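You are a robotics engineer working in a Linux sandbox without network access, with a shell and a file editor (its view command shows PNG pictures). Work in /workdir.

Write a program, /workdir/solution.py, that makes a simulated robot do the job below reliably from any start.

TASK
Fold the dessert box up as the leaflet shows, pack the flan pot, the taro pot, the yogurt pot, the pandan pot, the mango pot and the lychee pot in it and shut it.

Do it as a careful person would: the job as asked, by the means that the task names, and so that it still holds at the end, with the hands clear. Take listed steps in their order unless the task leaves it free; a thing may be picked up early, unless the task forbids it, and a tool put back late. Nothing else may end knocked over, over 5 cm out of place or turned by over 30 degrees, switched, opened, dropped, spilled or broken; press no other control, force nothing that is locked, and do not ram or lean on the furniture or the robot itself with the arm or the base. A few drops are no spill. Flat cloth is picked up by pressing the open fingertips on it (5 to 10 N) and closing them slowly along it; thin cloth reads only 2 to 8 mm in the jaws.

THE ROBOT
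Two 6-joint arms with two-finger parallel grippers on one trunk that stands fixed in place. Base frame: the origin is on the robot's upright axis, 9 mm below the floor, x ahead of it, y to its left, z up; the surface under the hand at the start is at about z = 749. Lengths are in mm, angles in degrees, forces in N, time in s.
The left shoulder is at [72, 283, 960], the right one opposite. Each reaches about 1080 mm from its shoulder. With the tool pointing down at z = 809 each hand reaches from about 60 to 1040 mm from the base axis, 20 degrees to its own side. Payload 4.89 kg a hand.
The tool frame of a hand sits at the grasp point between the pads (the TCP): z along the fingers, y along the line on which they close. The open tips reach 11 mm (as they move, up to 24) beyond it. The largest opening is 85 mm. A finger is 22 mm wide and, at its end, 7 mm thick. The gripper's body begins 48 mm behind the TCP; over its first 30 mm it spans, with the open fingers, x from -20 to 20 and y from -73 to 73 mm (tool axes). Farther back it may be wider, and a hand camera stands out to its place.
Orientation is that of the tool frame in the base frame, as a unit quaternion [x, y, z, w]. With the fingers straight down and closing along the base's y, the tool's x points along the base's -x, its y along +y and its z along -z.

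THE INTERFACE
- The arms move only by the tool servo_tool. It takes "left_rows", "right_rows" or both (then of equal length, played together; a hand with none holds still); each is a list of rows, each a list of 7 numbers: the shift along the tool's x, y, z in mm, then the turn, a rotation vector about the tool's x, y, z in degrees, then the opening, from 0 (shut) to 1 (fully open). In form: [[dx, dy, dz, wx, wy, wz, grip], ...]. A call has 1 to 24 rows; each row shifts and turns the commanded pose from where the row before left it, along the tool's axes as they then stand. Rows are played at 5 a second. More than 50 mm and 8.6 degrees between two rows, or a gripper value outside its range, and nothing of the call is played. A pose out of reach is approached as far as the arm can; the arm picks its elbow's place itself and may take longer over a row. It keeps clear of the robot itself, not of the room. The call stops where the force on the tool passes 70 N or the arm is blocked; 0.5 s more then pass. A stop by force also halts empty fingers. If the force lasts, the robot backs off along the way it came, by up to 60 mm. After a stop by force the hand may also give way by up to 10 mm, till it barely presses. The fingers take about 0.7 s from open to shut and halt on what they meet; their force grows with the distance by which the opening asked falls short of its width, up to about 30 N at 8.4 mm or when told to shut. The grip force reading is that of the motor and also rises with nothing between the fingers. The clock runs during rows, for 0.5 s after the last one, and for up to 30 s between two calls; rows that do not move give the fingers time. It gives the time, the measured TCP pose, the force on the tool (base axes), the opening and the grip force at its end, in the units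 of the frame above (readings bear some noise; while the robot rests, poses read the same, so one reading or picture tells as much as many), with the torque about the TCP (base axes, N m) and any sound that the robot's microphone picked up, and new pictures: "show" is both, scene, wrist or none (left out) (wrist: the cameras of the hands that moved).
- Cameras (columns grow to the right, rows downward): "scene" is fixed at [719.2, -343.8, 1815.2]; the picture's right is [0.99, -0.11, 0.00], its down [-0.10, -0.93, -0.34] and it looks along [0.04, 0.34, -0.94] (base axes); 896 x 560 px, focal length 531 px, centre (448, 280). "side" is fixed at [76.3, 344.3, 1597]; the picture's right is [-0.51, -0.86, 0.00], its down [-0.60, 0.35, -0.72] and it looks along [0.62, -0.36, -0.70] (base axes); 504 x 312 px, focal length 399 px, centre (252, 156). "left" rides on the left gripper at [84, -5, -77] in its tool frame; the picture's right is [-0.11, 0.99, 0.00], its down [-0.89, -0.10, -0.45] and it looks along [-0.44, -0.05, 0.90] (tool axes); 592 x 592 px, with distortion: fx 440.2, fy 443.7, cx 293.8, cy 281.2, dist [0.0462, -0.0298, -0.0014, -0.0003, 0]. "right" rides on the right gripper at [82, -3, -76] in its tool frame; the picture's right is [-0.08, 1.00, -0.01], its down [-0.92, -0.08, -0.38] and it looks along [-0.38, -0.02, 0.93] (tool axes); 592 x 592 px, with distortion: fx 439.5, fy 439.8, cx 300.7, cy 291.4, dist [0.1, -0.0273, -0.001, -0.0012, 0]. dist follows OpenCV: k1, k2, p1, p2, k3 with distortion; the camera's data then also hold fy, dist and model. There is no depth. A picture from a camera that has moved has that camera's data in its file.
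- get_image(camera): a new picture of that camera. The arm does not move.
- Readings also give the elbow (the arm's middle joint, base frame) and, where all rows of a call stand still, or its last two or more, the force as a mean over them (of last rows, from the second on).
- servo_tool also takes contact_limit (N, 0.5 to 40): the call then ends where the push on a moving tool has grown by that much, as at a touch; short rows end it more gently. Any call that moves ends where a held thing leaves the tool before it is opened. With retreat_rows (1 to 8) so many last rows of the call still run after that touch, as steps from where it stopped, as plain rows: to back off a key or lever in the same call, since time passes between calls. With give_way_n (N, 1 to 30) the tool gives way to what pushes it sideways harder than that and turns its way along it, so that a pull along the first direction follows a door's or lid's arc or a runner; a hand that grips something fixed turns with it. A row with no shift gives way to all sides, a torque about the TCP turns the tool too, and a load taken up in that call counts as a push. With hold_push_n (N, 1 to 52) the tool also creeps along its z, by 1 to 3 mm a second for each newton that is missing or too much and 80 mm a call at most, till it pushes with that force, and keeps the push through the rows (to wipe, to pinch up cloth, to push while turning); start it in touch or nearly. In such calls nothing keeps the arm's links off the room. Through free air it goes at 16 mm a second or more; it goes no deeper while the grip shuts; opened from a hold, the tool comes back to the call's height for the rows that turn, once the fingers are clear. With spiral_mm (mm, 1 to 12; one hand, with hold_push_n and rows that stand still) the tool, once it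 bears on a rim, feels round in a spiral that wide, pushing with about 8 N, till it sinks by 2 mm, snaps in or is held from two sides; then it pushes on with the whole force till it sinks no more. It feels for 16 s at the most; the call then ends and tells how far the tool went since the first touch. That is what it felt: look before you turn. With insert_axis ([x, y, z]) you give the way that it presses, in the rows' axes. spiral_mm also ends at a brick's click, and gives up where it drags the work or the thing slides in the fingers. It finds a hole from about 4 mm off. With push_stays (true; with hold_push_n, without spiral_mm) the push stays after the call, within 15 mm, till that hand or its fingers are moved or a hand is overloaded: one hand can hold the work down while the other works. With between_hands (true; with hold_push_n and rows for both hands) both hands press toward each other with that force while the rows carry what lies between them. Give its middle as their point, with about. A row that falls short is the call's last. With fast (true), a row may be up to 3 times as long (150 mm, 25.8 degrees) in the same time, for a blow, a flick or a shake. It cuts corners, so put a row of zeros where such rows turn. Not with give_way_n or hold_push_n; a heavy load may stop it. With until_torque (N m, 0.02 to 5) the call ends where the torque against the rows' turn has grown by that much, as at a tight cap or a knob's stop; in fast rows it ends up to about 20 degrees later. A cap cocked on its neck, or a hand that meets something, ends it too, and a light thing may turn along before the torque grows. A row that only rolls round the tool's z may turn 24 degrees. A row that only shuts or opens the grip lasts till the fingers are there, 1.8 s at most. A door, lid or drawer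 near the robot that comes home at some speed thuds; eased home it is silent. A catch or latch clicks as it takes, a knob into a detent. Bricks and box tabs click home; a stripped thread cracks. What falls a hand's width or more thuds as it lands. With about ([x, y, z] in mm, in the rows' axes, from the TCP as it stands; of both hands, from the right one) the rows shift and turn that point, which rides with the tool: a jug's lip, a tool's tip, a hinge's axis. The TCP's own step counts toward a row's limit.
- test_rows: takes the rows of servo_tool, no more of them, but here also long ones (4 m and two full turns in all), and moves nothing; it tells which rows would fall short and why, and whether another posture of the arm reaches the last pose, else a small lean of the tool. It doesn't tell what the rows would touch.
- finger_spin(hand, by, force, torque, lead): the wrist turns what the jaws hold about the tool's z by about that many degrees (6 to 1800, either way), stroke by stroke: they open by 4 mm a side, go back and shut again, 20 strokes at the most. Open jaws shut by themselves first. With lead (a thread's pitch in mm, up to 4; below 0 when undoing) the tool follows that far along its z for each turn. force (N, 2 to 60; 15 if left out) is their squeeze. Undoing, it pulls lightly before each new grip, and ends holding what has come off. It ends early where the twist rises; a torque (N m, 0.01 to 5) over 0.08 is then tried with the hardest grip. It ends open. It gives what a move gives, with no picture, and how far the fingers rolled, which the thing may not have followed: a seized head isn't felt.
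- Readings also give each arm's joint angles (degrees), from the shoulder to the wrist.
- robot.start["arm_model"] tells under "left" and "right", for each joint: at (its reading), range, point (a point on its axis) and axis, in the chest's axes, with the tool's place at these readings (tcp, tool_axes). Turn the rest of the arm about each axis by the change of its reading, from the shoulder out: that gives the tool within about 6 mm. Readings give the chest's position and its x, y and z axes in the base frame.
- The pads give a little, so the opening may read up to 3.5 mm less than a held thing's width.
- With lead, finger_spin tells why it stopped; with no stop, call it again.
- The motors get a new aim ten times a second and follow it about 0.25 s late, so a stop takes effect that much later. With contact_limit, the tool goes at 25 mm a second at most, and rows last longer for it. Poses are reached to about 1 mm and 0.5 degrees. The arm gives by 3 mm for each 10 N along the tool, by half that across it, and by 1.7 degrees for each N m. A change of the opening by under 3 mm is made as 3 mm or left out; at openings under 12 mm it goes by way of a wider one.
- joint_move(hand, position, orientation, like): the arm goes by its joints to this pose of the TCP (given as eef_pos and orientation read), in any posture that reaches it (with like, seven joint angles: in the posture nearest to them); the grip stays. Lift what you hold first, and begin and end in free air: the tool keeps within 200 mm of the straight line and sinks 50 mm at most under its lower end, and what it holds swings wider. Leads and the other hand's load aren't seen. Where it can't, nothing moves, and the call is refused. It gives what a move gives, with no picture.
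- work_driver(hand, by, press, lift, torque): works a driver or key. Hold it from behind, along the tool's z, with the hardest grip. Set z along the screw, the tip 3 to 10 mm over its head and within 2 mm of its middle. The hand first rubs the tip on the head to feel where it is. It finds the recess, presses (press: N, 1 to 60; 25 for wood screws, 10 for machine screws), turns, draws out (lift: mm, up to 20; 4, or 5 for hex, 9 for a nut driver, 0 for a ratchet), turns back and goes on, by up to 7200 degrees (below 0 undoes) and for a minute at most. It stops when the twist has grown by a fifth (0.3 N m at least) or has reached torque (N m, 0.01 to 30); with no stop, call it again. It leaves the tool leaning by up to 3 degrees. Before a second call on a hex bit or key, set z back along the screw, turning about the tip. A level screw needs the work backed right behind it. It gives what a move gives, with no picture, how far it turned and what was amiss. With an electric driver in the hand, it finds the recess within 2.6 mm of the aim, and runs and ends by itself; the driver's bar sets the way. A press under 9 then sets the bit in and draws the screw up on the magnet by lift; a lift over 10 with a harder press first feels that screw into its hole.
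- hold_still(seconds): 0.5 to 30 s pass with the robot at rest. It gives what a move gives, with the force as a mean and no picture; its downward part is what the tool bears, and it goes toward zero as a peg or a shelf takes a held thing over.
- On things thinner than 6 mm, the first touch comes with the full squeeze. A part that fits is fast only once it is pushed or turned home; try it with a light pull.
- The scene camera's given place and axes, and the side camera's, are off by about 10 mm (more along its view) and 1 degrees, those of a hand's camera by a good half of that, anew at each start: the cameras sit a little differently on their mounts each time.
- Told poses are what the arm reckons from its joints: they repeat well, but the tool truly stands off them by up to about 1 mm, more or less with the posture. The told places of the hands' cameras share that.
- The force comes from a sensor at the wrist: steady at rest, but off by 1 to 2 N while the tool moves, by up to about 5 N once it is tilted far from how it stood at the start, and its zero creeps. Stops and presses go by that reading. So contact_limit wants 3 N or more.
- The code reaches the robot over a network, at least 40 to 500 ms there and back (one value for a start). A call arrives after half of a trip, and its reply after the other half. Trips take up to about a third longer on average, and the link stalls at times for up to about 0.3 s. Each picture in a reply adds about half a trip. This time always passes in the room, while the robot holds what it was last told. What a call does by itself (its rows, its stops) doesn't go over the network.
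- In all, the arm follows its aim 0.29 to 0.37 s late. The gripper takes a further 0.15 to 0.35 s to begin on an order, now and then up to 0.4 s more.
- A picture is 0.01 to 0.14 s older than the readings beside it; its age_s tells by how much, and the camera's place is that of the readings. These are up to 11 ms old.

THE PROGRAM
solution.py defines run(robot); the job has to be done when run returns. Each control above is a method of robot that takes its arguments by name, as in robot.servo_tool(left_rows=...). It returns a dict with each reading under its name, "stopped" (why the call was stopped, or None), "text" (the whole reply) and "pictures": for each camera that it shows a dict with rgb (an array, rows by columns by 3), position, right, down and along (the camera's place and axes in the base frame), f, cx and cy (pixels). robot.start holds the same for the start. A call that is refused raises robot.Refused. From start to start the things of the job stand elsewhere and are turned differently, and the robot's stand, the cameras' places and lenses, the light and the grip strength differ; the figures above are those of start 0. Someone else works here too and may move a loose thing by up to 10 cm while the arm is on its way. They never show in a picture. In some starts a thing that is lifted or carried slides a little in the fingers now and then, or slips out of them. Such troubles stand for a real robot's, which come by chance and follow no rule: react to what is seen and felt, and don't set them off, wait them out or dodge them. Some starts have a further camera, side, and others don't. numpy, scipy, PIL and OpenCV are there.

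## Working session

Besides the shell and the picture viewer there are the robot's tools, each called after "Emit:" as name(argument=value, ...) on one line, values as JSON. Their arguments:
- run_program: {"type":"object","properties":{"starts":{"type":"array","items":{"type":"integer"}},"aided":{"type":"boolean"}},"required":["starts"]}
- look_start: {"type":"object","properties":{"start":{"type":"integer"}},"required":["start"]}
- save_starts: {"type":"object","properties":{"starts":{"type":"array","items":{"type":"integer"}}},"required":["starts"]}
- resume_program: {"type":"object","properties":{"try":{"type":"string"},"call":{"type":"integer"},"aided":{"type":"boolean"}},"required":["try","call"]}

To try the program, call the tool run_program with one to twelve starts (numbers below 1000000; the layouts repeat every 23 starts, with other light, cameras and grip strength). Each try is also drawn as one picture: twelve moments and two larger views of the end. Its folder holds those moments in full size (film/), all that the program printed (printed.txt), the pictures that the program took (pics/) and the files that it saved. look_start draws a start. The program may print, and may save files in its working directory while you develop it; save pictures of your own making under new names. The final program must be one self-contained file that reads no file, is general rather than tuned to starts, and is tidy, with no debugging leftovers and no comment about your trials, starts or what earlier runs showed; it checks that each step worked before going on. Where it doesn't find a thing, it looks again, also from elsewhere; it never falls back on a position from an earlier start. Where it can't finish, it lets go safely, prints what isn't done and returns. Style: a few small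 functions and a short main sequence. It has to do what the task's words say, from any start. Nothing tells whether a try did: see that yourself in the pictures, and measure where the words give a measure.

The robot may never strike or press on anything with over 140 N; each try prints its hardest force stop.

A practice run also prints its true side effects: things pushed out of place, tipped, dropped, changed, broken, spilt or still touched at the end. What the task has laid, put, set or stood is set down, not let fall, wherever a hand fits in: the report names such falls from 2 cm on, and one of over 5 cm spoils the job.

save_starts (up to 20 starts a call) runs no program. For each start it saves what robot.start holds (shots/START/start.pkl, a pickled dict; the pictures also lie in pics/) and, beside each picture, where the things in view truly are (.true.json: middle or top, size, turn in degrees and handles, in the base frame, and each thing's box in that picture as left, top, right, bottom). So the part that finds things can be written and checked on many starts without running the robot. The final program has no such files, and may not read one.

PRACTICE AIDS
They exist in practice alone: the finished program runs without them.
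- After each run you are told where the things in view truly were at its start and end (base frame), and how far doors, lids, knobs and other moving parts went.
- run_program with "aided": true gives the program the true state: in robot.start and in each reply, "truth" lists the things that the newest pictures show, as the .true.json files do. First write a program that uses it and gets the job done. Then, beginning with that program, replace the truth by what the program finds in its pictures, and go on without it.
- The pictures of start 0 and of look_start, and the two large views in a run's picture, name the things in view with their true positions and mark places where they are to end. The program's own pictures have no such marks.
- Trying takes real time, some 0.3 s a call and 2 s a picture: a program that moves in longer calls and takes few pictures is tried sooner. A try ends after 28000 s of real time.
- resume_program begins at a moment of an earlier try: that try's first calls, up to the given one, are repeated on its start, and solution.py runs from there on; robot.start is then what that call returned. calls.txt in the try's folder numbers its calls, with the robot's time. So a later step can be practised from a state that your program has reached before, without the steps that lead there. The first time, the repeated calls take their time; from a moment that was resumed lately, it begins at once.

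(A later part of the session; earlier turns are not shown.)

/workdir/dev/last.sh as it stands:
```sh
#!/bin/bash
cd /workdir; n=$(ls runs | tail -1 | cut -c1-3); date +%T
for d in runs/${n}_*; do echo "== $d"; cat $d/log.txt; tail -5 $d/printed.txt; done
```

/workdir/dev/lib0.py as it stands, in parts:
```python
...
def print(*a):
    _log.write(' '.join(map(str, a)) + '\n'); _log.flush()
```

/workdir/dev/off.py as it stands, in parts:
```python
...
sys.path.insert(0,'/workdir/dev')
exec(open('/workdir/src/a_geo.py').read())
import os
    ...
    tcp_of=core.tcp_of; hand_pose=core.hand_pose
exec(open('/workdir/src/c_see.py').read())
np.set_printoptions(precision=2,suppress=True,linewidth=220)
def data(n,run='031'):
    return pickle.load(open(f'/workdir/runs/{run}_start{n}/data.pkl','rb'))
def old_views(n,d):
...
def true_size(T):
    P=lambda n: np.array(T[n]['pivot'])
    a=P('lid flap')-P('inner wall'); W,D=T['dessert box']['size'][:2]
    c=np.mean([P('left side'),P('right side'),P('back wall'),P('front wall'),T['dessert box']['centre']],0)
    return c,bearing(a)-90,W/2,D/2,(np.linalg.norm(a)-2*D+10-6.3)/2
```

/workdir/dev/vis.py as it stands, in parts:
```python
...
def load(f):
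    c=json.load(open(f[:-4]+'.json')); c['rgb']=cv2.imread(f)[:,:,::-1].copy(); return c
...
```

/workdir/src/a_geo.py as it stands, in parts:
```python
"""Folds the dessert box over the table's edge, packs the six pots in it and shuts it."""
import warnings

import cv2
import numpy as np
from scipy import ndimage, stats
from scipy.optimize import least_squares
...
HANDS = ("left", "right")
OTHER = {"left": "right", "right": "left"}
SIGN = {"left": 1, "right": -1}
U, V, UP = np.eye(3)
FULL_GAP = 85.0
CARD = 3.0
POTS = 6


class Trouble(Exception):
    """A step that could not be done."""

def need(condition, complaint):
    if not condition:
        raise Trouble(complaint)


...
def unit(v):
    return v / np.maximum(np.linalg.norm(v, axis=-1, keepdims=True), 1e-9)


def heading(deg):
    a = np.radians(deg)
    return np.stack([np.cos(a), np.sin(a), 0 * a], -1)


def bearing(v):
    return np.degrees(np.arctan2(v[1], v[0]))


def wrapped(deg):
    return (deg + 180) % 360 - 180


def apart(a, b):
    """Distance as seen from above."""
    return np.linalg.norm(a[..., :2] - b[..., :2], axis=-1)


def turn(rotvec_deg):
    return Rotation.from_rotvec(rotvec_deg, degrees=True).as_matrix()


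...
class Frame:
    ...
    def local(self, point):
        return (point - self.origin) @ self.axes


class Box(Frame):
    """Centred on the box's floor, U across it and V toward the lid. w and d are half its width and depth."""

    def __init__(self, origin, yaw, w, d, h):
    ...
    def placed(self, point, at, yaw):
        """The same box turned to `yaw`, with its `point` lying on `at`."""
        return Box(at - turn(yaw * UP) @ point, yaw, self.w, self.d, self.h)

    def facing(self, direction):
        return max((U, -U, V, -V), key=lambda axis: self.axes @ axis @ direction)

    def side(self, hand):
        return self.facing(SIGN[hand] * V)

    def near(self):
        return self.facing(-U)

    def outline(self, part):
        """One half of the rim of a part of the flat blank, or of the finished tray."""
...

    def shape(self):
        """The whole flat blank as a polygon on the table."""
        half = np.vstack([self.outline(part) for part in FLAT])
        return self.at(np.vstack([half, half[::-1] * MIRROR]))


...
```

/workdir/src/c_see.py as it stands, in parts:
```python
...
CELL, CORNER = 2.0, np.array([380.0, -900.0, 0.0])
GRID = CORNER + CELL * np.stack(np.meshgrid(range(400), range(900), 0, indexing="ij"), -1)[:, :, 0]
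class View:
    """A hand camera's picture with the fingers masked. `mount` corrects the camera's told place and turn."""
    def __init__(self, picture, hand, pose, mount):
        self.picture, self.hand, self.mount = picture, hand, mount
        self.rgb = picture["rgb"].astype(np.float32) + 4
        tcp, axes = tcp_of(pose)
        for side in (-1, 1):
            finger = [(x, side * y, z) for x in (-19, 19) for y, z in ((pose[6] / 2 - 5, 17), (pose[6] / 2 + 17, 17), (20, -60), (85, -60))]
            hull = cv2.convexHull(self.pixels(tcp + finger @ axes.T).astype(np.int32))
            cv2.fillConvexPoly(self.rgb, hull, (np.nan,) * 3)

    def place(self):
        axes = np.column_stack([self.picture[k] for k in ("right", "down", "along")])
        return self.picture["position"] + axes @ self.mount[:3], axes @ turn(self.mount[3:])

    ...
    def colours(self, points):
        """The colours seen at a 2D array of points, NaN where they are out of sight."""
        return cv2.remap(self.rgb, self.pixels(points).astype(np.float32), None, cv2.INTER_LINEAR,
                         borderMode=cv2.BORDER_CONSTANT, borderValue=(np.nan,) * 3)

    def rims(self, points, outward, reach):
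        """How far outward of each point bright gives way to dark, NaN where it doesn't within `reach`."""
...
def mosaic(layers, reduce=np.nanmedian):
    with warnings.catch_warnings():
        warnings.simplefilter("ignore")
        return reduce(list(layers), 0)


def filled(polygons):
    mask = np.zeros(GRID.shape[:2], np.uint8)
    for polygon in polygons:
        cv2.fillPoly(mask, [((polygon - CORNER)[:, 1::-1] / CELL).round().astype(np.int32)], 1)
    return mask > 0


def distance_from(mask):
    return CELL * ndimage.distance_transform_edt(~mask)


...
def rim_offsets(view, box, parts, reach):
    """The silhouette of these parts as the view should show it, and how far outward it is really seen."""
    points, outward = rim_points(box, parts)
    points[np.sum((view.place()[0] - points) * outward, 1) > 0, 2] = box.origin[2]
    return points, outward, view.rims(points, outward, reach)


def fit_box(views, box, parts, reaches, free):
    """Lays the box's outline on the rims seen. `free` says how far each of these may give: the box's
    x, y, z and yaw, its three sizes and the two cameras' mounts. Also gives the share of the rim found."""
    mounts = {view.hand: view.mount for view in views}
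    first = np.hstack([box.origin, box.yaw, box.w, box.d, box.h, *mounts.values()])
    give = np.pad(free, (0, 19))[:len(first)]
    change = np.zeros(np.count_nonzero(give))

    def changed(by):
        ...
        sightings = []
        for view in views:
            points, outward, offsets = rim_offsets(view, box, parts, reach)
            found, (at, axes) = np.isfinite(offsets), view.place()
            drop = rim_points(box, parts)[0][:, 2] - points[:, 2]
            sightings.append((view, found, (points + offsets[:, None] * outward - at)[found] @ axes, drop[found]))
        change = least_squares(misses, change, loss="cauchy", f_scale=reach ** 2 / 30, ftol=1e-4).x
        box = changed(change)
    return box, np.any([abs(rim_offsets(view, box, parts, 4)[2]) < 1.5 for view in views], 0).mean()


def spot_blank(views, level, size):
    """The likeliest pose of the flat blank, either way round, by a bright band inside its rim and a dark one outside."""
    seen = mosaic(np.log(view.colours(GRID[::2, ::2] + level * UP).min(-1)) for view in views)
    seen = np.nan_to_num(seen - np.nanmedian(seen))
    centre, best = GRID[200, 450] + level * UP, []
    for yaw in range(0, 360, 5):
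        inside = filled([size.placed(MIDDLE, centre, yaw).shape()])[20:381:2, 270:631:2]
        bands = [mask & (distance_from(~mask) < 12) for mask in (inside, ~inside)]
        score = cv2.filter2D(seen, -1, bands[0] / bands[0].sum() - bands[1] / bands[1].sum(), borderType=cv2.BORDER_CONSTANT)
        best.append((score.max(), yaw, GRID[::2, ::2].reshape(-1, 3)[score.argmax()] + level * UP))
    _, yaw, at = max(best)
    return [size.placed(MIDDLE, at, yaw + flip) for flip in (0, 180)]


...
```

View /workdir/tmp/a.png

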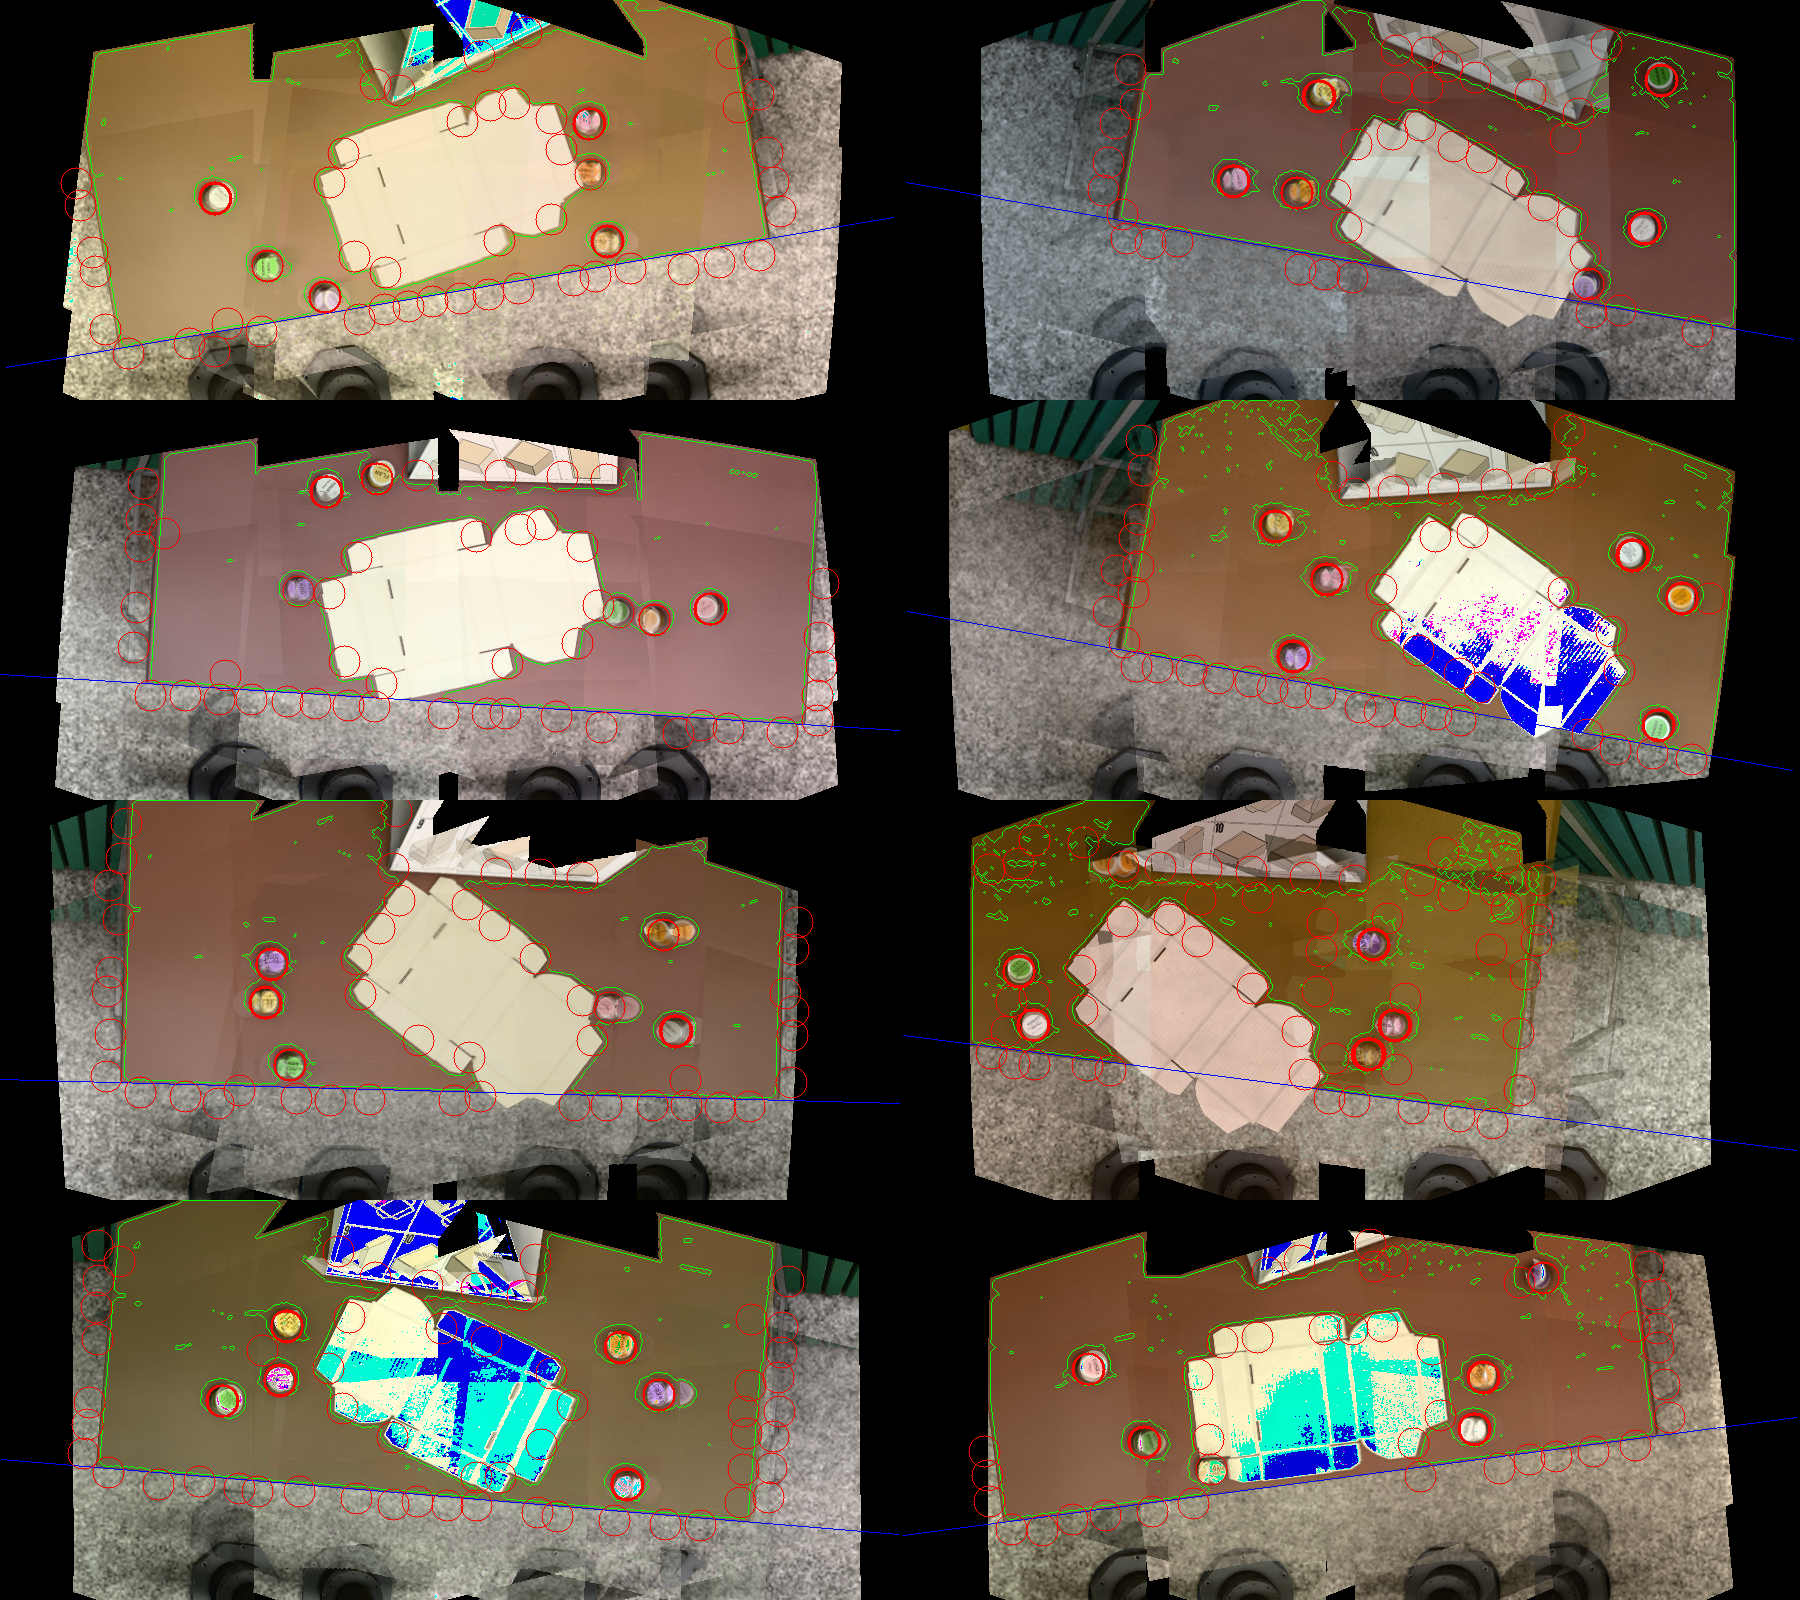

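```bash
cd /workdir
python3 - <<'E'
s=open('/workdir/src/a_geo.py').read()
s=s.replace('import warnings\n','import warnings\nfrom contextlib import contextmanager\n').replace('from scipy import ndimage, stats','from scipy import ndimage')
s=s.replace('''FULL_GAP = 85.0
CARD = 3.0
POTS = 6
''','''FULL_GAP = 85.0
CARD = 3.0
POTS, POT_RADIUS, POT_HEIGHT = 6, 25.0, 24.0
FLAT, TRAY = ("front", "sides", "lid"), ("tray", "lid")
MIRROR = np.array([-1, 1, 1])
MIDDLE = 55 * V
''')
s=s[:s.index('    def shape(self)')]+'''    def shape(self, parts=FLAT):
        half = np.vstack([self.outline(part) for part in parts])
        return self.at(np.vstack([half, half[::-1] * MIRROR]))

    def way_to(self, goal):
        spin = wrapped(goal.yaw - self.yaw)
        return [self.placed(MIDDLE, (1 - k) * self.at(MIDDLE) + k * goal.at(MIDDLE), self.yaw + k * spin)
                for k in np.linspace(0, 1, max(8, 2 + int(abs(spin) / 6)))]


TYPICAL = Box([0, 0, 0], 0, 98, 76, 55)
'''
s=s.replace('''        return (point - self.origin) @ self.axes
''','''        return (point - self.origin) @ self.axes

    def pose(self, point, lean, camera, gap=0.0, finger=0 * U):
        """A hand's pose in these axes, with its camera on the side `camera`."""
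        return hand_pose(self.at(point), self.axes @ lean, bearing(-self.axes @ camera), gap, self.axes @ finger)
''')
s=s.replace('''    def facing(self, direction):
        return max((U, -U, V, -V), key=lambda axis: self.axes @ axis @ direction)

    def side(self, hand):
        return self.facing(SIGN[hand] * V)

    def near(self):
        return self.facing(-U)
''','''    def facing(self, axis, direction):
        """That way along an axis of the box which points toward `direction`."""
        return axis if self.axes @ axis @ direction > 0 else -axis

    def side(self, hand):
        return self.facing(U, SIGN[hand] * V)
''')
open('/workdir/src/a_geo.py','w').write(s)
E
cat > src/b_arms.py <<'E'


# ---------------------------------------------------------------- moving

def tool_axes(lean, roll):
    """Fingers down, rolled about the vertical, the wrist then leant toward `lean` (degrees)."""
    return turn([-lean[1], lean[0], 0]) @ turn(roll * UP) @ np.diag([-1.0, 1.0, -1.0])


def finger_length(gap):
    """How far the fingertips reach beyond the TCP at this opening."""
    return np.sqrt(57.0 ** 2 - (gap / 2 - 5.6) ** 2) - 32.4


def hand_pose(tip, lean=(0, 0), roll=0.0, gap=0.0, finger=0 * U):
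    """[x, y, z, lean x, lean y, roll, gap] of the point midway between the fingertips.

    With `finger` (a direction), `tip` is the pad's edge of the finger on that side."""
    across = tool_axes(lean, roll)[:, 1]
    return np.array([*(tip - np.sign(across @ finger) * across * gap / 2), lean[0], lean[1], roll, gap])


def shifted(pose, by, gap=None):
    return np.array([*(pose[:3] + by), *pose[3:6], pose[6] if gap is None else gap])


def pointing(pose):
    return tool_axes(pose[3:5], pose[5])[:, 2]


def tcp_of(pose):
    return pose[:3] - finger_length(pose[6]) * pointing(pose), tool_axes(pose[3:5], pose[5])


def row_between(a, b):
    (from_at, from_axes), (to_at, to_axes) = tcp_of(a), tcp_of(b)
    spin = Rotation.from_matrix(from_axes.T @ to_axes).as_rotvec(degrees=True)
    return [float(x) for x in (*(to_at - from_at) @ from_axes, *spin, np.clip(b[6] / FULL_GAP, 0, 1))]


def arm_base(hand):
    return 60 * U + 420 * SIGN[hand] * V


def wrist_of(hand, pose):
    """How far the arm has to stretch for a pose, and how far its wrist has to roll."""
    wrist = pose[:3] - 250 * pointing(pose)
    return apart(wrist, arm_base(hand)) + 0.02 * pose[3:5] @ pose[3:5], wrapped(pose[5] - bearing(wrist - arm_base(hand)))


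def strain(hand, pose):
    """Over 1 where a pose is at the end of the arm's reach or of its wrist's roll."""
    stretch, roll = wrist_of(hand, pose)
    return max(stretch / 900, 370 / stretch, abs(roll) / 162)


class Arms:
    """Moves the hands through poses and keeps track of what was commanded."""

    def __init__(self, robot):
        self.robot, self.reply = robot, robot.start
        self.aim = {hand: self.measured(hand, min(FULL_GAP, self.gap(hand))) for hand in HANDS}
        self.mounts = {hand: np.zeros(6) for hand in HANDS}

    def gap(self, hand):
        return self.reply[hand + "_finger_gap"]

    def force(self, hand):
        return np.array(self.reply[hand + "_contact_force"])

    def measured(self, hand, gap=None):
        gap = self.aim[hand][6] if gap is None else gap
        axes = Rotation.from_quat(self.reply[hand + "_orientation"]).as_matrix()
        lean = -unit(axes[:2, 2]) * np.degrees(np.arccos(min(1.0, -axes[2, 2])))
        tip = self.reply[hand + "_eef_pos"] + finger_length(gap) * axes[:, 2]
        return hand_pose(tip, lean, bearing(turn([lean[1], -lean[0], 0]) @ -axes[:, 0]), gap)

    def steps(self, hand, poses, speed):
        path = [self.aim[hand]]
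        for pose in poses:
            start, change = path[-1], pose - path[-1]
            roll = wrist_of(hand, pose)[1] - wrist_of(hand, start)[1]
            change[5] = roll + wrapped(change[5] - roll)
            count = max(np.linalg.norm(change[:3]) * 5 / speed, np.linalg.norm(change[3:6]) / 6.5, 1)
            path += [start + change * k for k in np.linspace(0, 1, int(np.ceil(count)) + 1)[1:]]
        return path

    def move_both(self, ways, speed=190, **options):
        """Plays each hand's poses at `speed` mm/s. True if they were played to the end."""
        paths = {hand: self.steps(hand, poses, speed) for hand, poses in ways.items()}
        count = max(map(len, paths.values()))
        for first in range(0, count - 1, 24):
            parts = {hand: (path + path[-1:] * (count - len(path)))[first:first + 25] for hand, path in paths.items()}
            rows = {hand + "_rows": list(map(row_between, part, part[1:])) for hand, part in parts.items()}
            self.reply = self.robot.servo_tool(show="none", **rows, **options)
            short = self.reply["stopped"] or "out of reach" in self.reply["text"]
            for hand, part in parts.items():
                self.aim[hand] = self.measured(hand, part[-1][6]) if short else part[-1]
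            if self.reply["stopped"]:
                self.aim = {hand: self.measured(hand) for hand in HANDS}
                return False
        return not short

    def move(self, hand, *poses, speed=190, **options):
        return self.move_both({hand: poses}, speed, **options)

    def shift(self, hand, by, speed=190, **options):
        return self.move(hand, shifted(self.aim[hand], by), speed=speed, **options)

    def jaws(self, hand, gap):
        self.move(hand, shifted(self.aim[hand], 0 * U, gap))
        return self.gap(hand)

    def lift(self, hand, by=30):
        top = shifted(self.aim[hand], by * UP)
        if not self.move(hand, top, speed=60):
            self.move(hand, top)

    def travel(self, hand, pose, height, careful=0.0):
        """Up to `height`, across and down to the pose. False if it met something on the last `careful` mm."""
        here, near = self.aim[hand], shifted(pose, careful * UP)
        rise, over = (shifted(p, max(0, height - p[2]) * UP) for p in (here, near))
        need(self.move(hand, rise, over, near), f"the {hand} hand did not get to its place")
        return not careful or self.move(hand, pose, speed=25, contact_limit=8)

    def rest(self, hand):
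        self.travel(hand, hand_pose([560, 500 * SIGN[hand], 960], roll=-60 * SIGN[hand], gap=self.aim[hand][6]), 880)

    def wait(self, seconds):
        self.reply = self.robot.hold_still(seconds=seconds)

    def look(self, poses):
        self.move_both({hand: [pose] * 3 for hand, pose in poses.items()}, 220)
        return [View(self.robot.get_image(camera=hand)["pictures"][hand], hand, self.measured(hand), self.mounts[hand])
                for hand in poses]
E
python3 - <<'E'
s=open('/workdir/src/c_see.py').read()
s=s[:s.index('def spot_blank')]+'''def spot_blank(views, level):
    """The likeliest pose of the flat blank, either way round, by a bright band inside its rim and a dark one outside."""
    grid = GRID[::2, ::2] + level * UP
    seen = mosaic(np.log(view.colours(grid).min(-1)) for view in views)
    seen, best = np.nan_to_num(seen - np.nanmedian(seen)), []
    for yaw in range(0, 360, 5):
        inside = filled([TYPICAL.placed(MIDDLE, GRID[200, 200], yaw).shape()])[20:381:2, 20:381:2]
        bands = [mask & (distance_from(~mask) < 12) for mask in (inside, ~inside)]
        score = cv2.filter2D(seen, -1, bands[0] / bands[0].sum() - bands[1] / bands[1].sum(), borderType=cv2.BORDER_CONSTANT)
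        best.append((score.max(), yaw, grid.reshape(-1, 3)[score.argmax()]))
    _, yaw, at = max(best)
    return [TYPICAL.placed(MIDDLE, at, yaw + flip) for flip in (0, 180)]


def best_fit(views, guesses, parts, free=(30, 30, 0, 10)):
    return max((fit_box(views, guess, parts, (30, 15, 8, 4), free) for guess in guesses), key=lambda fit: fit[1])


def ring_score(view, grid):
    """Near 1 where the white rim of a pot lies round a point of the grid."""
    shade = np.log(view.colours(grid + POT_HEIGHT * UP).min(-1) + 20)

    def contrast(radius, way):
        rim, beyond = (np.roll(shade, np.round(r * way[:2] / CELL).astype(int), (0, 1)) for r in (radius - 2.5, radius + 4))
        return np.nan_to_num(rim - beyond).clip(-0.3, 0.3) / 0.3

    ways = heading(np.arange(0, 360, 20))
    return np.max([np.mean([contrast(radius, way) for way in ways], 0) for radius in (22, 24, 26, 28)], 0)


def peaks(score, grid, least):
    smooth = cv2.GaussianBlur(score, None, 1.5)
    found = (smooth == ndimage.maximum_filter(smooth, 31)) & (score > least)
    return list(grid[found][np.argsort(-smooth[found])])


def fit_rim(view, pot):
    """The place and the width of a pot that stands near `pot`."""
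    ways, radius = heading(np.arange(0, 360, 6)), POT_RADIUS
    for reach in (7, 3):
        offsets = view.rims(pot + POT_HEIGHT * UP + radius * ways, ways, reach)
        fit = least_squares(lambda p: np.nan_to_num(ways[:, :2] @ p[:2] + p[2] - offsets), np.zeros(3), loss="cauchy").x
        pot, radius = pot + [fit[0], fit[1], 0], radius + fit[2]
    return pot, 2 * radius


class Table(Frame):
    """A frame on the table's near edge, with U into the table; where its top is free and where the pots stand."""

    def __init__(self, views, box):
        self.grid = GRID + box.origin[2] * UP
        rough = mosaic(ndimage.gaussian_gradient_magnitude(np.log(view.colours(self.grid).mean(-1) + 20), 1, truncate=2)
                       for view in views)
        blank = filled([box.shape()])
        patches = ndimage.label(ndimage.binary_opening((rough < 0.015) & ~blank, iterations=5))[0]
        bare = np.isin(patches, np.flatnonzero(np.bincount(patches[distance_from(blank) < 60]) > 400)) & (patches > 0)
        slope, ahead = near_edge(bare)
        super().__init__([ahead - 2 * CELL, 0, box.origin[2]], -np.degrees(np.arctan(slope)))
        self.room = distance_from(cv2.morphologyEx(np.uint8(~bare & ~blank), cv2.MORPH_OPEN, np.ones((45, 45))) > 0)
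        self.top = filled([GRID[bare][cv2.convexHull(np.float32(GRID[bare][:, :2]), returnPoints=False)[:, 0]]])
        self.pots = self.find_pots(views)[:POTS]

    def find_pots(self, views):
        return peaks(np.max([ring_score(view, self.grid) for view in views], 0) * self.top, self.grid, 0.8)

    def clearance(self, points, but=None):
        """How far points are from the end of the free table top, and from all pots but one."""
        room = ndimage.map_coordinates(self.room, np.moveaxis((points - CORNER)[..., :2] / CELL, -1, 0), order=0)
        return np.min([room] + [apart(points, pot) - POT_RADIUS for i, pot in enumerate(self.pots) if i != but], 0)


def near_edge(bare):
    """The line x(y) on which the bare table top begins."""
    columns = np.flatnonzero(bare.any(0))
    x, y, _ = GRID[bare.argmax(0)[columns], columns].T
    lines = [np.polyfit(y[[i, j]], x[[i, j]], 1) for i in range(0, len(y), 15) for j in range(i + 60, len(y), 15)]
    near = max((abs(np.polyval(line, y) - x) < 3 for line in lines), key=np.sum, default=0)
    need(np.sum(near) > 120, "the table's edge was not found")
    return np.polyfit(y[near], x[near], 1)


def survey(arms, ahead=0):
    views = []
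    for x, y in ((650, 615), (820, 615), (820, 255), (650, 255)):
        views += arms.look({hand: hand_pose([x + ahead, y * SIGN[hand], 1120], roll=-90 * SIGN[hand], gap=FULL_GAP)
                            for hand in HANDS})
    return views


def nearer_hand(point):
    return "left" if point[1] > 0 else "right"


def touch_level(arms, box):
    hand = nearer_hand(box.origin)
    arms.rest(OTHER[hand])
    arms.travel(hand, hand_pose(box.at(28 * UP), roll=-60 * SIGN[hand]), box.origin[2] + 100)
    need(not arms.shift(hand, -55 * UP, speed=20, contact_limit=5), "the table was not felt")
    level = arms.measured(hand)[2] - 2.3
    arms.lift(hand, 40)
    return level


def close_views(arms, box, hand):
    """The hand's own end of the blank from three sides, which shows how its camera really sits."""
    arms.rest(OTHER[hand])
    over = box.at(MIDDLE + 110 * box.facing(V, SIGN[hand] * V) + 220 * UP)
    ahead = bearing(over - arm_base(hand))
    over -= max(0, apart(over, arm_base(hand)) - 850) * heading(ahead)
    return [arms.look({hand: hand_pose(over, roll=ahead + roll * SIGN[hand], gap=FULL_GAP)})[0] for roll in (-100, 0, 100)]


def measure(arms):
    """Finds the blank and its sizes, the table and the pots."""
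    for attempt in range(3):
        views = survey(arms, -35 * attempt)
        box, found = best_fit(views, spot_blank(views, 745), FLAT, (30, 30, 10, 10, 10, 10, 5))
        note(arms, "coarse", box, found)  #D
        if found < 0.5:
            continue
        box.origin[2] = touch_level(arms, box)
        first = nearer_hand(box.origin)
        close = close_views(arms, box, first) + close_views(arms, box, OTHER[first])
        box, _ = fit_box(views + close, box, FLAT, (20, 12, 7, 4), (30, 30, 0, 10, 10, 10, 5) + 2 * (4, 4, 8, 0.5, 0.5, 0.5))
        keep(arms, views=views, close=close, box=box); note(arms, "fine", box, rim_share(close, box, FLAT), rim_share(views, box, FLAT), arms.mounts)  #D
        if min(rim_share(close, box, FLAT), rim_share(views, box, FLAT)) > 0.6:
            table = Table(views, box)
            note(arms, "table", None, table.origin, table.yaw, pot_errors(arms, table))  #D
            if len(table.pots) == POTS:
                return box, table
    raise Trouble("the blank and the six pots were not all found")


def box_views(arms, box, middle=MIDDLE, height=250):
    for hand in HANDS:
        arms.shift(hand, max(0, box.origin[2] + 170 - arms.aim[hand][2]) * UP)
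    return arms.look({hand: hand_pose(box.at(middle + height * UP) + 130 * SIGN[hand] * V, roll=-90 * SIGN[hand], gap=FULL_GAP)
                      for hand in HANDS})


def locate(arms, box, parts):
    """Finds the box where it should be; failing that, from higher up and all around that place."""
    around = [box.placed(0 * U, box.at(45 * (x * U + y * V)), box.yaw + spin)
              for x in range(-2, 3) for y in range(-2, 3) for spin in (-15, 15)]
    for height, guesses in ((250, [box]), (330, around)):
        seen, found = best_fit(box_views(arms, box, MIDDLE * ("lid" in parts), height), guesses, parts)
        note(arms, "locate", seen, found, box.local(seen.origin))  #D
        if found > 0.55:
            return seen
    raise Trouble("the box was lost from sight")
'''
s=s.replace('''    return box, np.any([abs(rim_offsets(view, box, parts, 4)[2]) < 1.5 for view in views], 0).mean()
''','''    return box, rim_share(views, box, parts)
''')
s=s.replace('''def fit_box(''','''def rim_share(views, box, parts):
    """The share of these parts' rims that is seen where it should be."""
    return np.any([abs(rim_offsets(view, box, parts, 8)[2]) < 2.5 for view in views], 0).mean()


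def fit_box(''')
open('/workdir/src/c_see.py','w').write(s)
E
cat > dev/dbg2.py <<'E'


import pickle
np.set_printoptions(precision=1, suppress=True, linewidth=200)
_log = open('log.txt', 'w')
def log(*a):
    _log.write(' '.join(f'{x:.2f}' if isinstance(x, (float, np.floating)) else str(x) for x in a) + '\n'); _log.flush()
class Spy:
    def __init__(s, robot):
        s.r = robot; s.start = robot.start; s.Refused = robot.Refused; s.T = {}; s.n = 0; s.fresh = set(); s.kept = {}; s.see(robot.start)
    def see(s, r):
        tr = r.get('truth') or []
        if isinstance(tr, dict): tr = tr['things']
        for t in tr: s.T[t['name'].replace('dessert box ', '')] = t
        s.fresh = {t['name'].replace('dessert box ', '') for t in tr}
    def __getattr__(s, name):
        def call(**kw):
            r = getattr(s.r, name)(**kw); s.n += 1; s.see(r)
            if name != 'get_image':
                for l in r['text'].split('\n'):
                    if l and not l.startswith(('t:', 'left_', 'right_', 'chest', 'left joints', 'right joints', 'hardest', 'stops so')) and 'by as much as was asked' not in l: log(f'   >>#{s.n}', l[:200])
            return r
        return call
def head(arms): return f"#{arms.robot.n} t{arms.reply['t']:.0f}"
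def ang(arms, tag, *cams):
    s = arms.robot
    if not s.T: return
    fresh = set()
    for c in cams or ('scene',):
        s.get_image(camera=c); fresh |= s.fresh
    b = s.T['dessert box']
    log(head(arms), 'ANG', tag, *[f"{''.join(w[0] for w in n.split())}={t['now']:.0f}" for n, t in sorted(s.T.items()) if 'now' in t and n in fresh and abs(t['now']) > .5], '|', np.array([*b['centre'], b['yaw'], b['tilt']]))
def note(arms, tag, box, *rest):
    b = arms.robot.T.get('dessert box')
    log(head(arms), tag, *([] if box is None else [box.origin, box.yaw, np.array([box.w, box.d, box.h])] + (['TRUE', box.local(np.array(b['centre']))[:2], wrapped(b['yaw'] - box.yaw)] if b else [])), *rest)
def st(arms, box, tag, *hands):
    log(head(arms), tag, *[f"{h[0]} {box.local(arms.measured(h)[:3])} e{(arms.measured(h) - arms.aim[h])[:3] @ box.axes} F{arms.force(h) @ box.axes} g{arms.gap(h)}" for h in hands or HANDS])
def plain(x):
    if isinstance(x, View): return ('View', x.picture, x.hand, x.pose, x.mount)
    if isinstance(x, Frame): return (type(x).__name__, {k: v for k, v in x.__dict__.items() if k != 'grid'})
    return [plain(y) for y in x] if isinstance(x, list) else x
def keep(arms, **kw):
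    for k, v in kw.items(): pickle.dump(plain(v), open(f'{k}.pkl', 'wb'))
def pot_errors(arms, table):
    tp = np.array([t['centre'] for k, t in arms.robot.T.items() if k.endswith('pot')])
    return np.array([apart(tp, p).min() for p in table.pots]) if len(tp) else np.array(table.pots)[:, :2].ravel()
E
sed -i 's/^        tcp, axes = tcp_of(pose)$/        self.pose = pose  #D\n&/' src/c_see.py
cat > dev/build.py <<'E'
import sys,glob,re
# build.py final | build.py dbg [main-override.py]
mode=sys.argv[1]; parts=sorted(glob.glob('/workdir/src/*.py'))
s=''.join(open(p).read() for p in parts)
if mode=='final': s=''.join(l for l in s.splitlines(True) if not l.rstrip().endswith('#D'))
else: s+=open('/workdir/dev/dbg2.py').read()+''.join(open(f).read() for f in sys.argv[2:])
open('/workdir/solution.py','w').write(s); compile(s,'solution.py','exec'); print(len(s.splitlines()),'lines')
E
cat > dev/m1.py <<'E'


def run(robot):
    arms = Arms(Spy(robot))
    box, table = measure(arms)
    locate(arms, box, FLAT)
    keep(arms, truth=arms.robot.T)
    hov = []
    for hand, lean in (("left", 0), ("right", 25)):
        arms.rest(OTHER[hand])
        pot = sorted(table.pots, key=lambda p: apart(p, arm_base(hand)))[0]
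        roll = -90 * SIGN[hand]
        pose = hand_pose(pot + 9 * UP - 11 * np.tan(np.radians(lean)) * heading(roll), lean * heading(roll), roll, 85)
        hov += arms.look({hand: shifted(pose, -50 * pointing(pose))})
        arms.lift(hand, 60)
    keep(arms, hover=hov, truth2=arms.robot.T)
E
python3 dev/build.py dbg dev/m1.py
cat > tmp/t5.py <<'E'
exec(open('dev/off.py').read())
for n in (0,3,9,13,15,19,21,24):
    d=data(n); vs,m=old_views(n,d); t0=time.time()
    c,yaw,w,dd,h=true_size(d['T'])
    use=[v for v in vs if v.tag in('survey','low')]
    b,f=best_fit(use[:8], spot_blank(use[:8], 745), FLAT, (30, 30, 10, 10, 10, 10, 5)); b.origin[2]=d['touch']-2.3
    b,s=fit_box(use,b,FLAT,(20,12,7,4),[30,30,0,10,10,10,5]+[4,4,8,.5,.5,.5]*2)
    t=Table(use[:8],b); pots=t.find_pots(use[:8])
    tp=np.array([t['centre'] for k,t in d['T'].items() if k.endswith('pot')])
    print(n,round(f,2),b.local(c)[:2],t.origin,round(t.yaw,2),np.array([apart(tp,p).min() for p in pots]),round(time.time()-t0,1))
E
python3 tmp/t5.py
```

```text
603 lines
0 0.99 [ 0.2  -2.82] [594.76   0.   749.38] 9.56 [2.24 1.   3.61 0.   2.   2.24] 4.1
3 0.98 [-0.07  0.08] [657.64   0.   731.18] -10.07 [1.41 0.   2.24 5.1  1.   0.  ] 3.7
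9 0.98 [ 0.4  -0.16] [575.68   0.   738.58] -3.53 [1.   1.   1.41 1.   2.   0.  ] 3.7
13 0.89 [-0.48  0.12] [597.19   0.   744.68] -10.09 [2.   2.   1.   0.   1.   1.41] 3.7
15 0.94 [-0.93 -0.77] [597.     0.   736.88] -1.55 [5.1  1.41 1.   2.83 2.24 5.83] 3.7
19 0.99 [0.24 1.18] [593.09   0.   741.88] -7.31 [1.   2.24 3.   1.   0.  ] 3.9
21 1.0 [-0.01  0.07] [586.01   0.   746.48] -4.81 [1.   1.   0.   1.   2.24 1.  ] 3.7
24 1.0 [0.05 0.01] [627.4    0.   738.08] 7.47 [1.   3.16 1.41 2.24 2.  ] 3.8
```

```bash
cd /workdir && ls src dev | head -50 && cat > tmp/t7.py <<'E'
exec(open('dev/off.py').read())
ims=[]
for n in (19,24):
    d=data(n); vs,m=old_views(n,d)
    tp=np.array([t['centre'] for k,t in d['T'].items() if k.endswith('pot')]); p=tp[tp[:,0].argmax()].copy(); p[2]=d['touch']-2.3
    g=p+GRID[:80,:80]-GRID[40,40]
    print(n,p,[round(float(ring_score(v,g)[30:50,30:50].max()),2) for v in vs[:8]])
    ims.append(np.hstack([cv2.resize(np.nan_to_num(v.colours(g+24*UP)).clip(0,255)[::-1,::-1,::-1].astype(np.uint8),(160,160)) for v in vs[:8]]))
cv2.imwrite('tmp/a.png',np.vstack(ims))
E
python3 tmp/t7.py
```

```text
dev:
build.py
core.py
dbg.py
dbg2.py
e1.py
e10.py
e11.py
e12.py
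e13.py
e14.py
e15.py
e16.py
e2.py
e3.py
e4.py
e5.py
e6.py
e7.py
e8.py
e9.py
fold.py
fold_A.py
last.sh
lib0.py
lookdata.py
m1.py
mont.py
off.py
old
pack.py
truth.py
vis.py

src:
a_geo.py
b_arms.py
c_see.py
19 [1046.    450.    741.88] [0.36, 0.0, 0.67, 0.0, 0.0, 0.19, 0.0, 0.0]
24 [1025.   -379.    738.08] [0.0, 0.0, 0.0, 0.56, 0.22, 0.14, 0.0, 0.0]
```

View /workdir/tmp/a.png

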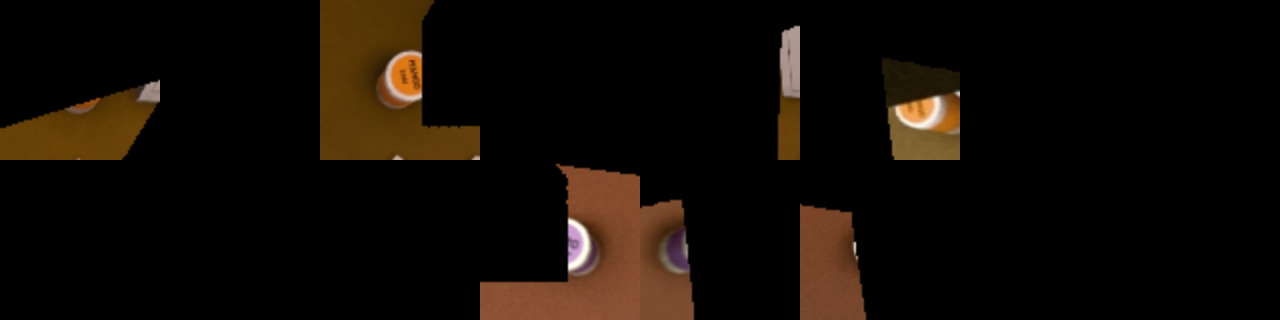

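```bash
cd /workdir && python3 - <<'E'
s=open('src/c_see.py').read()
s=s.replace('for x in (-19, 19)','for x in (-23, 23)')
s=s.replace('''def survey(arms, ahead=0):
    views = []
    for x, y in ((650, 615), (820, 615), (820, 255), (650, 255)):
        views += arms.look({hand: hand_pose([x + ahead, y * SIGN[hand], 1120], roll=-90 * SIGN[hand], gap=FULL_GAP)
                            for hand in HANDS})
''','''def survey(arms, inward=0):
    views = []
    for x, y, lean in ((650, 615, 0), (840, 615, -9), (840, 435, -9), (840, 255, -9), (690, 255, 0)):
        views += arms.look({hand: hand_pose([x, (y - inward) * SIGN[hand], 1120], (lean, 0), -90 * SIGN[hand], FULL_GAP)
                            for hand in HANDS})
''').replace('survey(arms, -35 * attempt)','survey(arms, 55 * attempt)')
open('src/c_see.py','w').write(s)
E
python3 dev/build.py dbg dev/m1.py
```

```text
603 lines
```

Emit:
run_program(starts=[0], aided=true)

```text
start 0: the program ran to its end; ended at 88 s after 47 calls; force stops 0; side effects: none; picture: runs/032_start0/film.png
truly, at the start (base frame, mm): dessert box middle [788.0, 56.0, 751.0], turned -161.0 degrees; flan pot middle [696.0, -315.0, 761.0], turned 79.0 degrees; dessert box inside top [789.0, 54.0, 752.0], turned -161.0 degrees; taro pot middle [584.0, 251.0, 761.0], turned 36.0 degrees; yogurt pot middle [782.0, 470.0, 761.0], turned -134.0 degrees; pandan pot middle [647.0, 366.0, 761.0], turned -178.0 degrees; mango pot middle [830.0, -280.0, 761.0], turned 77.0 degrees; lychee pot middle [931.0, -278.0, 761.0], turned 177.0 degrees; dessert box right lid wing middle [737.0, -171.0, 751.0], turned to 0.0 degrees (shut 90.0, open 0.0); dessert box right back ear middle [695.0, -81.0, 751.0], turned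 to 0.0 degrees (shut 90.0, open 0.0); dessert box lid middle [850.0, -129.0, 751.0], turned to -0.0 degrees (shut 90.0, open 0.0); dessert box lid flap middle [879.0, -215.0, 751.0], turned to 0.0 degrees (shut 90.0, open 0.0); dessert box right side middle [663.0, 13.0, 751.0], turned to 0.0 degrees (shut 90.0, open 0.0); dessert box back wall middle [820.0, -39.0, 751.0], turned to -0.0 degrees (shut 90.0, open 0.0); dessert box inner wall middle [738.0, 206.0, 751.0], turned to -0.0 degrees (shut 90.0, open 0.0); dessert box wall top middle [747.0, 178.0, 751.0], turned to -0.0 degrees (shut 90.0, open 0.0)
truly, at the end (base frame, mm): dessert box middle [788.0, 56.0, 751.0], turned -161.0 degrees; flan pot middle [696.0, -315.0, 761.0], turned 79.0 degrees; dessert box inside top [789.0, 54.0, 752.0], turned -161.0 degrees; taro pot middle [584.0, 251.0, 761.0], turned 36.0 degrees; yogurt pot middle [782.0, 470.0, 761.0], turned -134.0 degrees; pandan pot middle [647.0, 366.0, 761.0], turned -178.0 degrees; mango pot middle [830.0, -280.0, 761.0], turned 77.0 degrees; lychee pot middle [931.0, -278.0, 761.0], turned 177.0 degrees; dessert box right lid wing middle [737.0, -171.0, 751.0], turned to 0.0 degrees (shut 90.0, open 0.0); dessert box lid flap middle [879.0, -215.0, 751.0], turned to 0.0 degrees (shut 90.0, open 0.0); dessert box right back ear middle [695.0, -81.0, 751.0], turned to 0.0 degrees (shut 90.0, open 0.0); dessert box lid middle [851.0, -130.0, 751.0], turned to -0.0 degrees (shut 90.0, open 0.0); dessert box back wall middle [820.0, -39.0, 751.0], turned to 0.0 degrees (shut 90.0, open 0.0); dessert box right side middle [663.0, 13.0, 751.0], turned to 0.0 degrees (shut 90.0, open 0.0); dessert box left lid wing middle [966.0, -94.0, 751.0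], turned to 0.0 degrees (shut 90.0, open 0.0); dessert box inner wall middle [738.0, 206.0, 751.0], turned to -0.0 degrees (shut 90.0, open 0.0)
truly, parts that move: dessert box right lid wing turns from 90 (shut) to 0 (open) degrees: 0 at the start, 0 to 0 on the way, 0 at the end; dessert box right back ear turns from 90 (shut) to 0 (open) degrees: 0 at the start, 0 to 0 on the way, 0 at the end; dessert box lid turns from 90 (shut) to 0 (open) degrees: -0 at the start, -0 to -0 on the way, -0 at the end; dessert box lid flap turns from 90 (shut) to 0 (open) degrees: 0 at the start, 0 to 0 on the way, 0 at the end; dessert box right side turns from 90 (shut) to 0 (open) degrees: 0 at the start, 0 to 0 on the way, 0 at the end; dessert box back wall turns from 90 (shut) to 0 (open) degrees: -0 at the start, -0 to -0 on the way, 0 at the end; dessert box inner wall turns from 90 (shut) to 0 (open) degrees: -0 at the start, -0 to -0 on the way, -0 at the end; dessert box wall top turns from 90 (shut) to 0 (open) degrees: -0 at the start, -0 to -0 on the way, -0 at the end
```

```bash
cd /workdir && dev/last.sh
```

```text
06:53:27
== runs/032_start0
#15 t15 coarse [791.7  51.  750.1] 198.63 [103.4  74.6  51.8] TRUE [ 1.9 -5.9] 0.37 0.99
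#33 t60 fine [788.9  54.4 749.7] 198.62 [106.1  74.3  52.3] TRUE [ 0.3 -1.8] 0.38 1.00 1.00 {'left': array([ 2.1, -6.1, -1.7, -0.2, -0.3, -0.2]), 'right': array([ 1.2, -1.3,  5.8, -0.4,  0.6, -0.1])}
#33 t60 table [594.6   0.  749.7] 9.59 [1. 1. 1. 2. 2. 1.]
#39 t72 locate [789.   54.6 749.7] 198.62 [106.1  74.3  52.3] TRUE [ 0.5 -1.6] 0.38 1.00 [-0.2 -0.2  0. ]
```

```bash
cd /workdir && cat >> dev/off.py <<'E'
for f in sorted(glob.glob('/workdir/src/[d-z]_*.py')): exec(open(f).read())
def unplain(x):
    if isinstance(x,list): return [unplain(y) for y in x]
    if isinstance(x,tuple) and x[0]=='View': return View(*x[1:])
    if isinstance(x,tuple):
        o=object.__new__(globals()[x[0]]); o.__dict__.update(x[1]); o.grid=GRID+o.origin[2]*UP; return o
    return x
def kept(run,name): return unplain(pickle.load(open(f'/workdir/runs/{run}/{name}.pkl','rb')))
def note(*a): pass
log=st=keep=ang=note
E
cat > tmp/t8.py <<'E'
exec(open('dev/off.py').read())
r='032_start0'; T=kept(r,'truth2'); b=kept(r,'box'); ims=[]
tp=np.array([t['centre'] for k,t in T.items() if k.endswith('pot')])
for v in kept(r,'hover'):
    p=tp[apart(tp,v.pose[:3]).argmin()].copy(); p[2]=b.origin[2]
    g=p+GRID[:140,:140]-GRID[70,70]; s=ring_score(v,g); q=peaks(s,g,.5)
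    print(p,s.max(),q,fit_rim(v,q[0]))
    ims.append((np.nan_to_num(v.rgb,nan=255).clip(0,255)*.7+v.picture['rgb']*.3).astype(np.uint8)[::2,::2,::-1])
cv2.imwrite('tmp/a.png',np.hstack(ims))
E
python3 tmp/t8.py
```

```text
[584.   251.   749.68] 1.0 [array([584.  , 251.  , 749.68])] (array([584.36, 251.29, 749.68]), np.float64(47.3166091510763))
[ 696.   -315.    749.68] 1.0 [array([ 696.  , -317.  ,  749.68])] (array([ 696.26, -316.52,  749.68]), np.float64(46.75066701277455))
```

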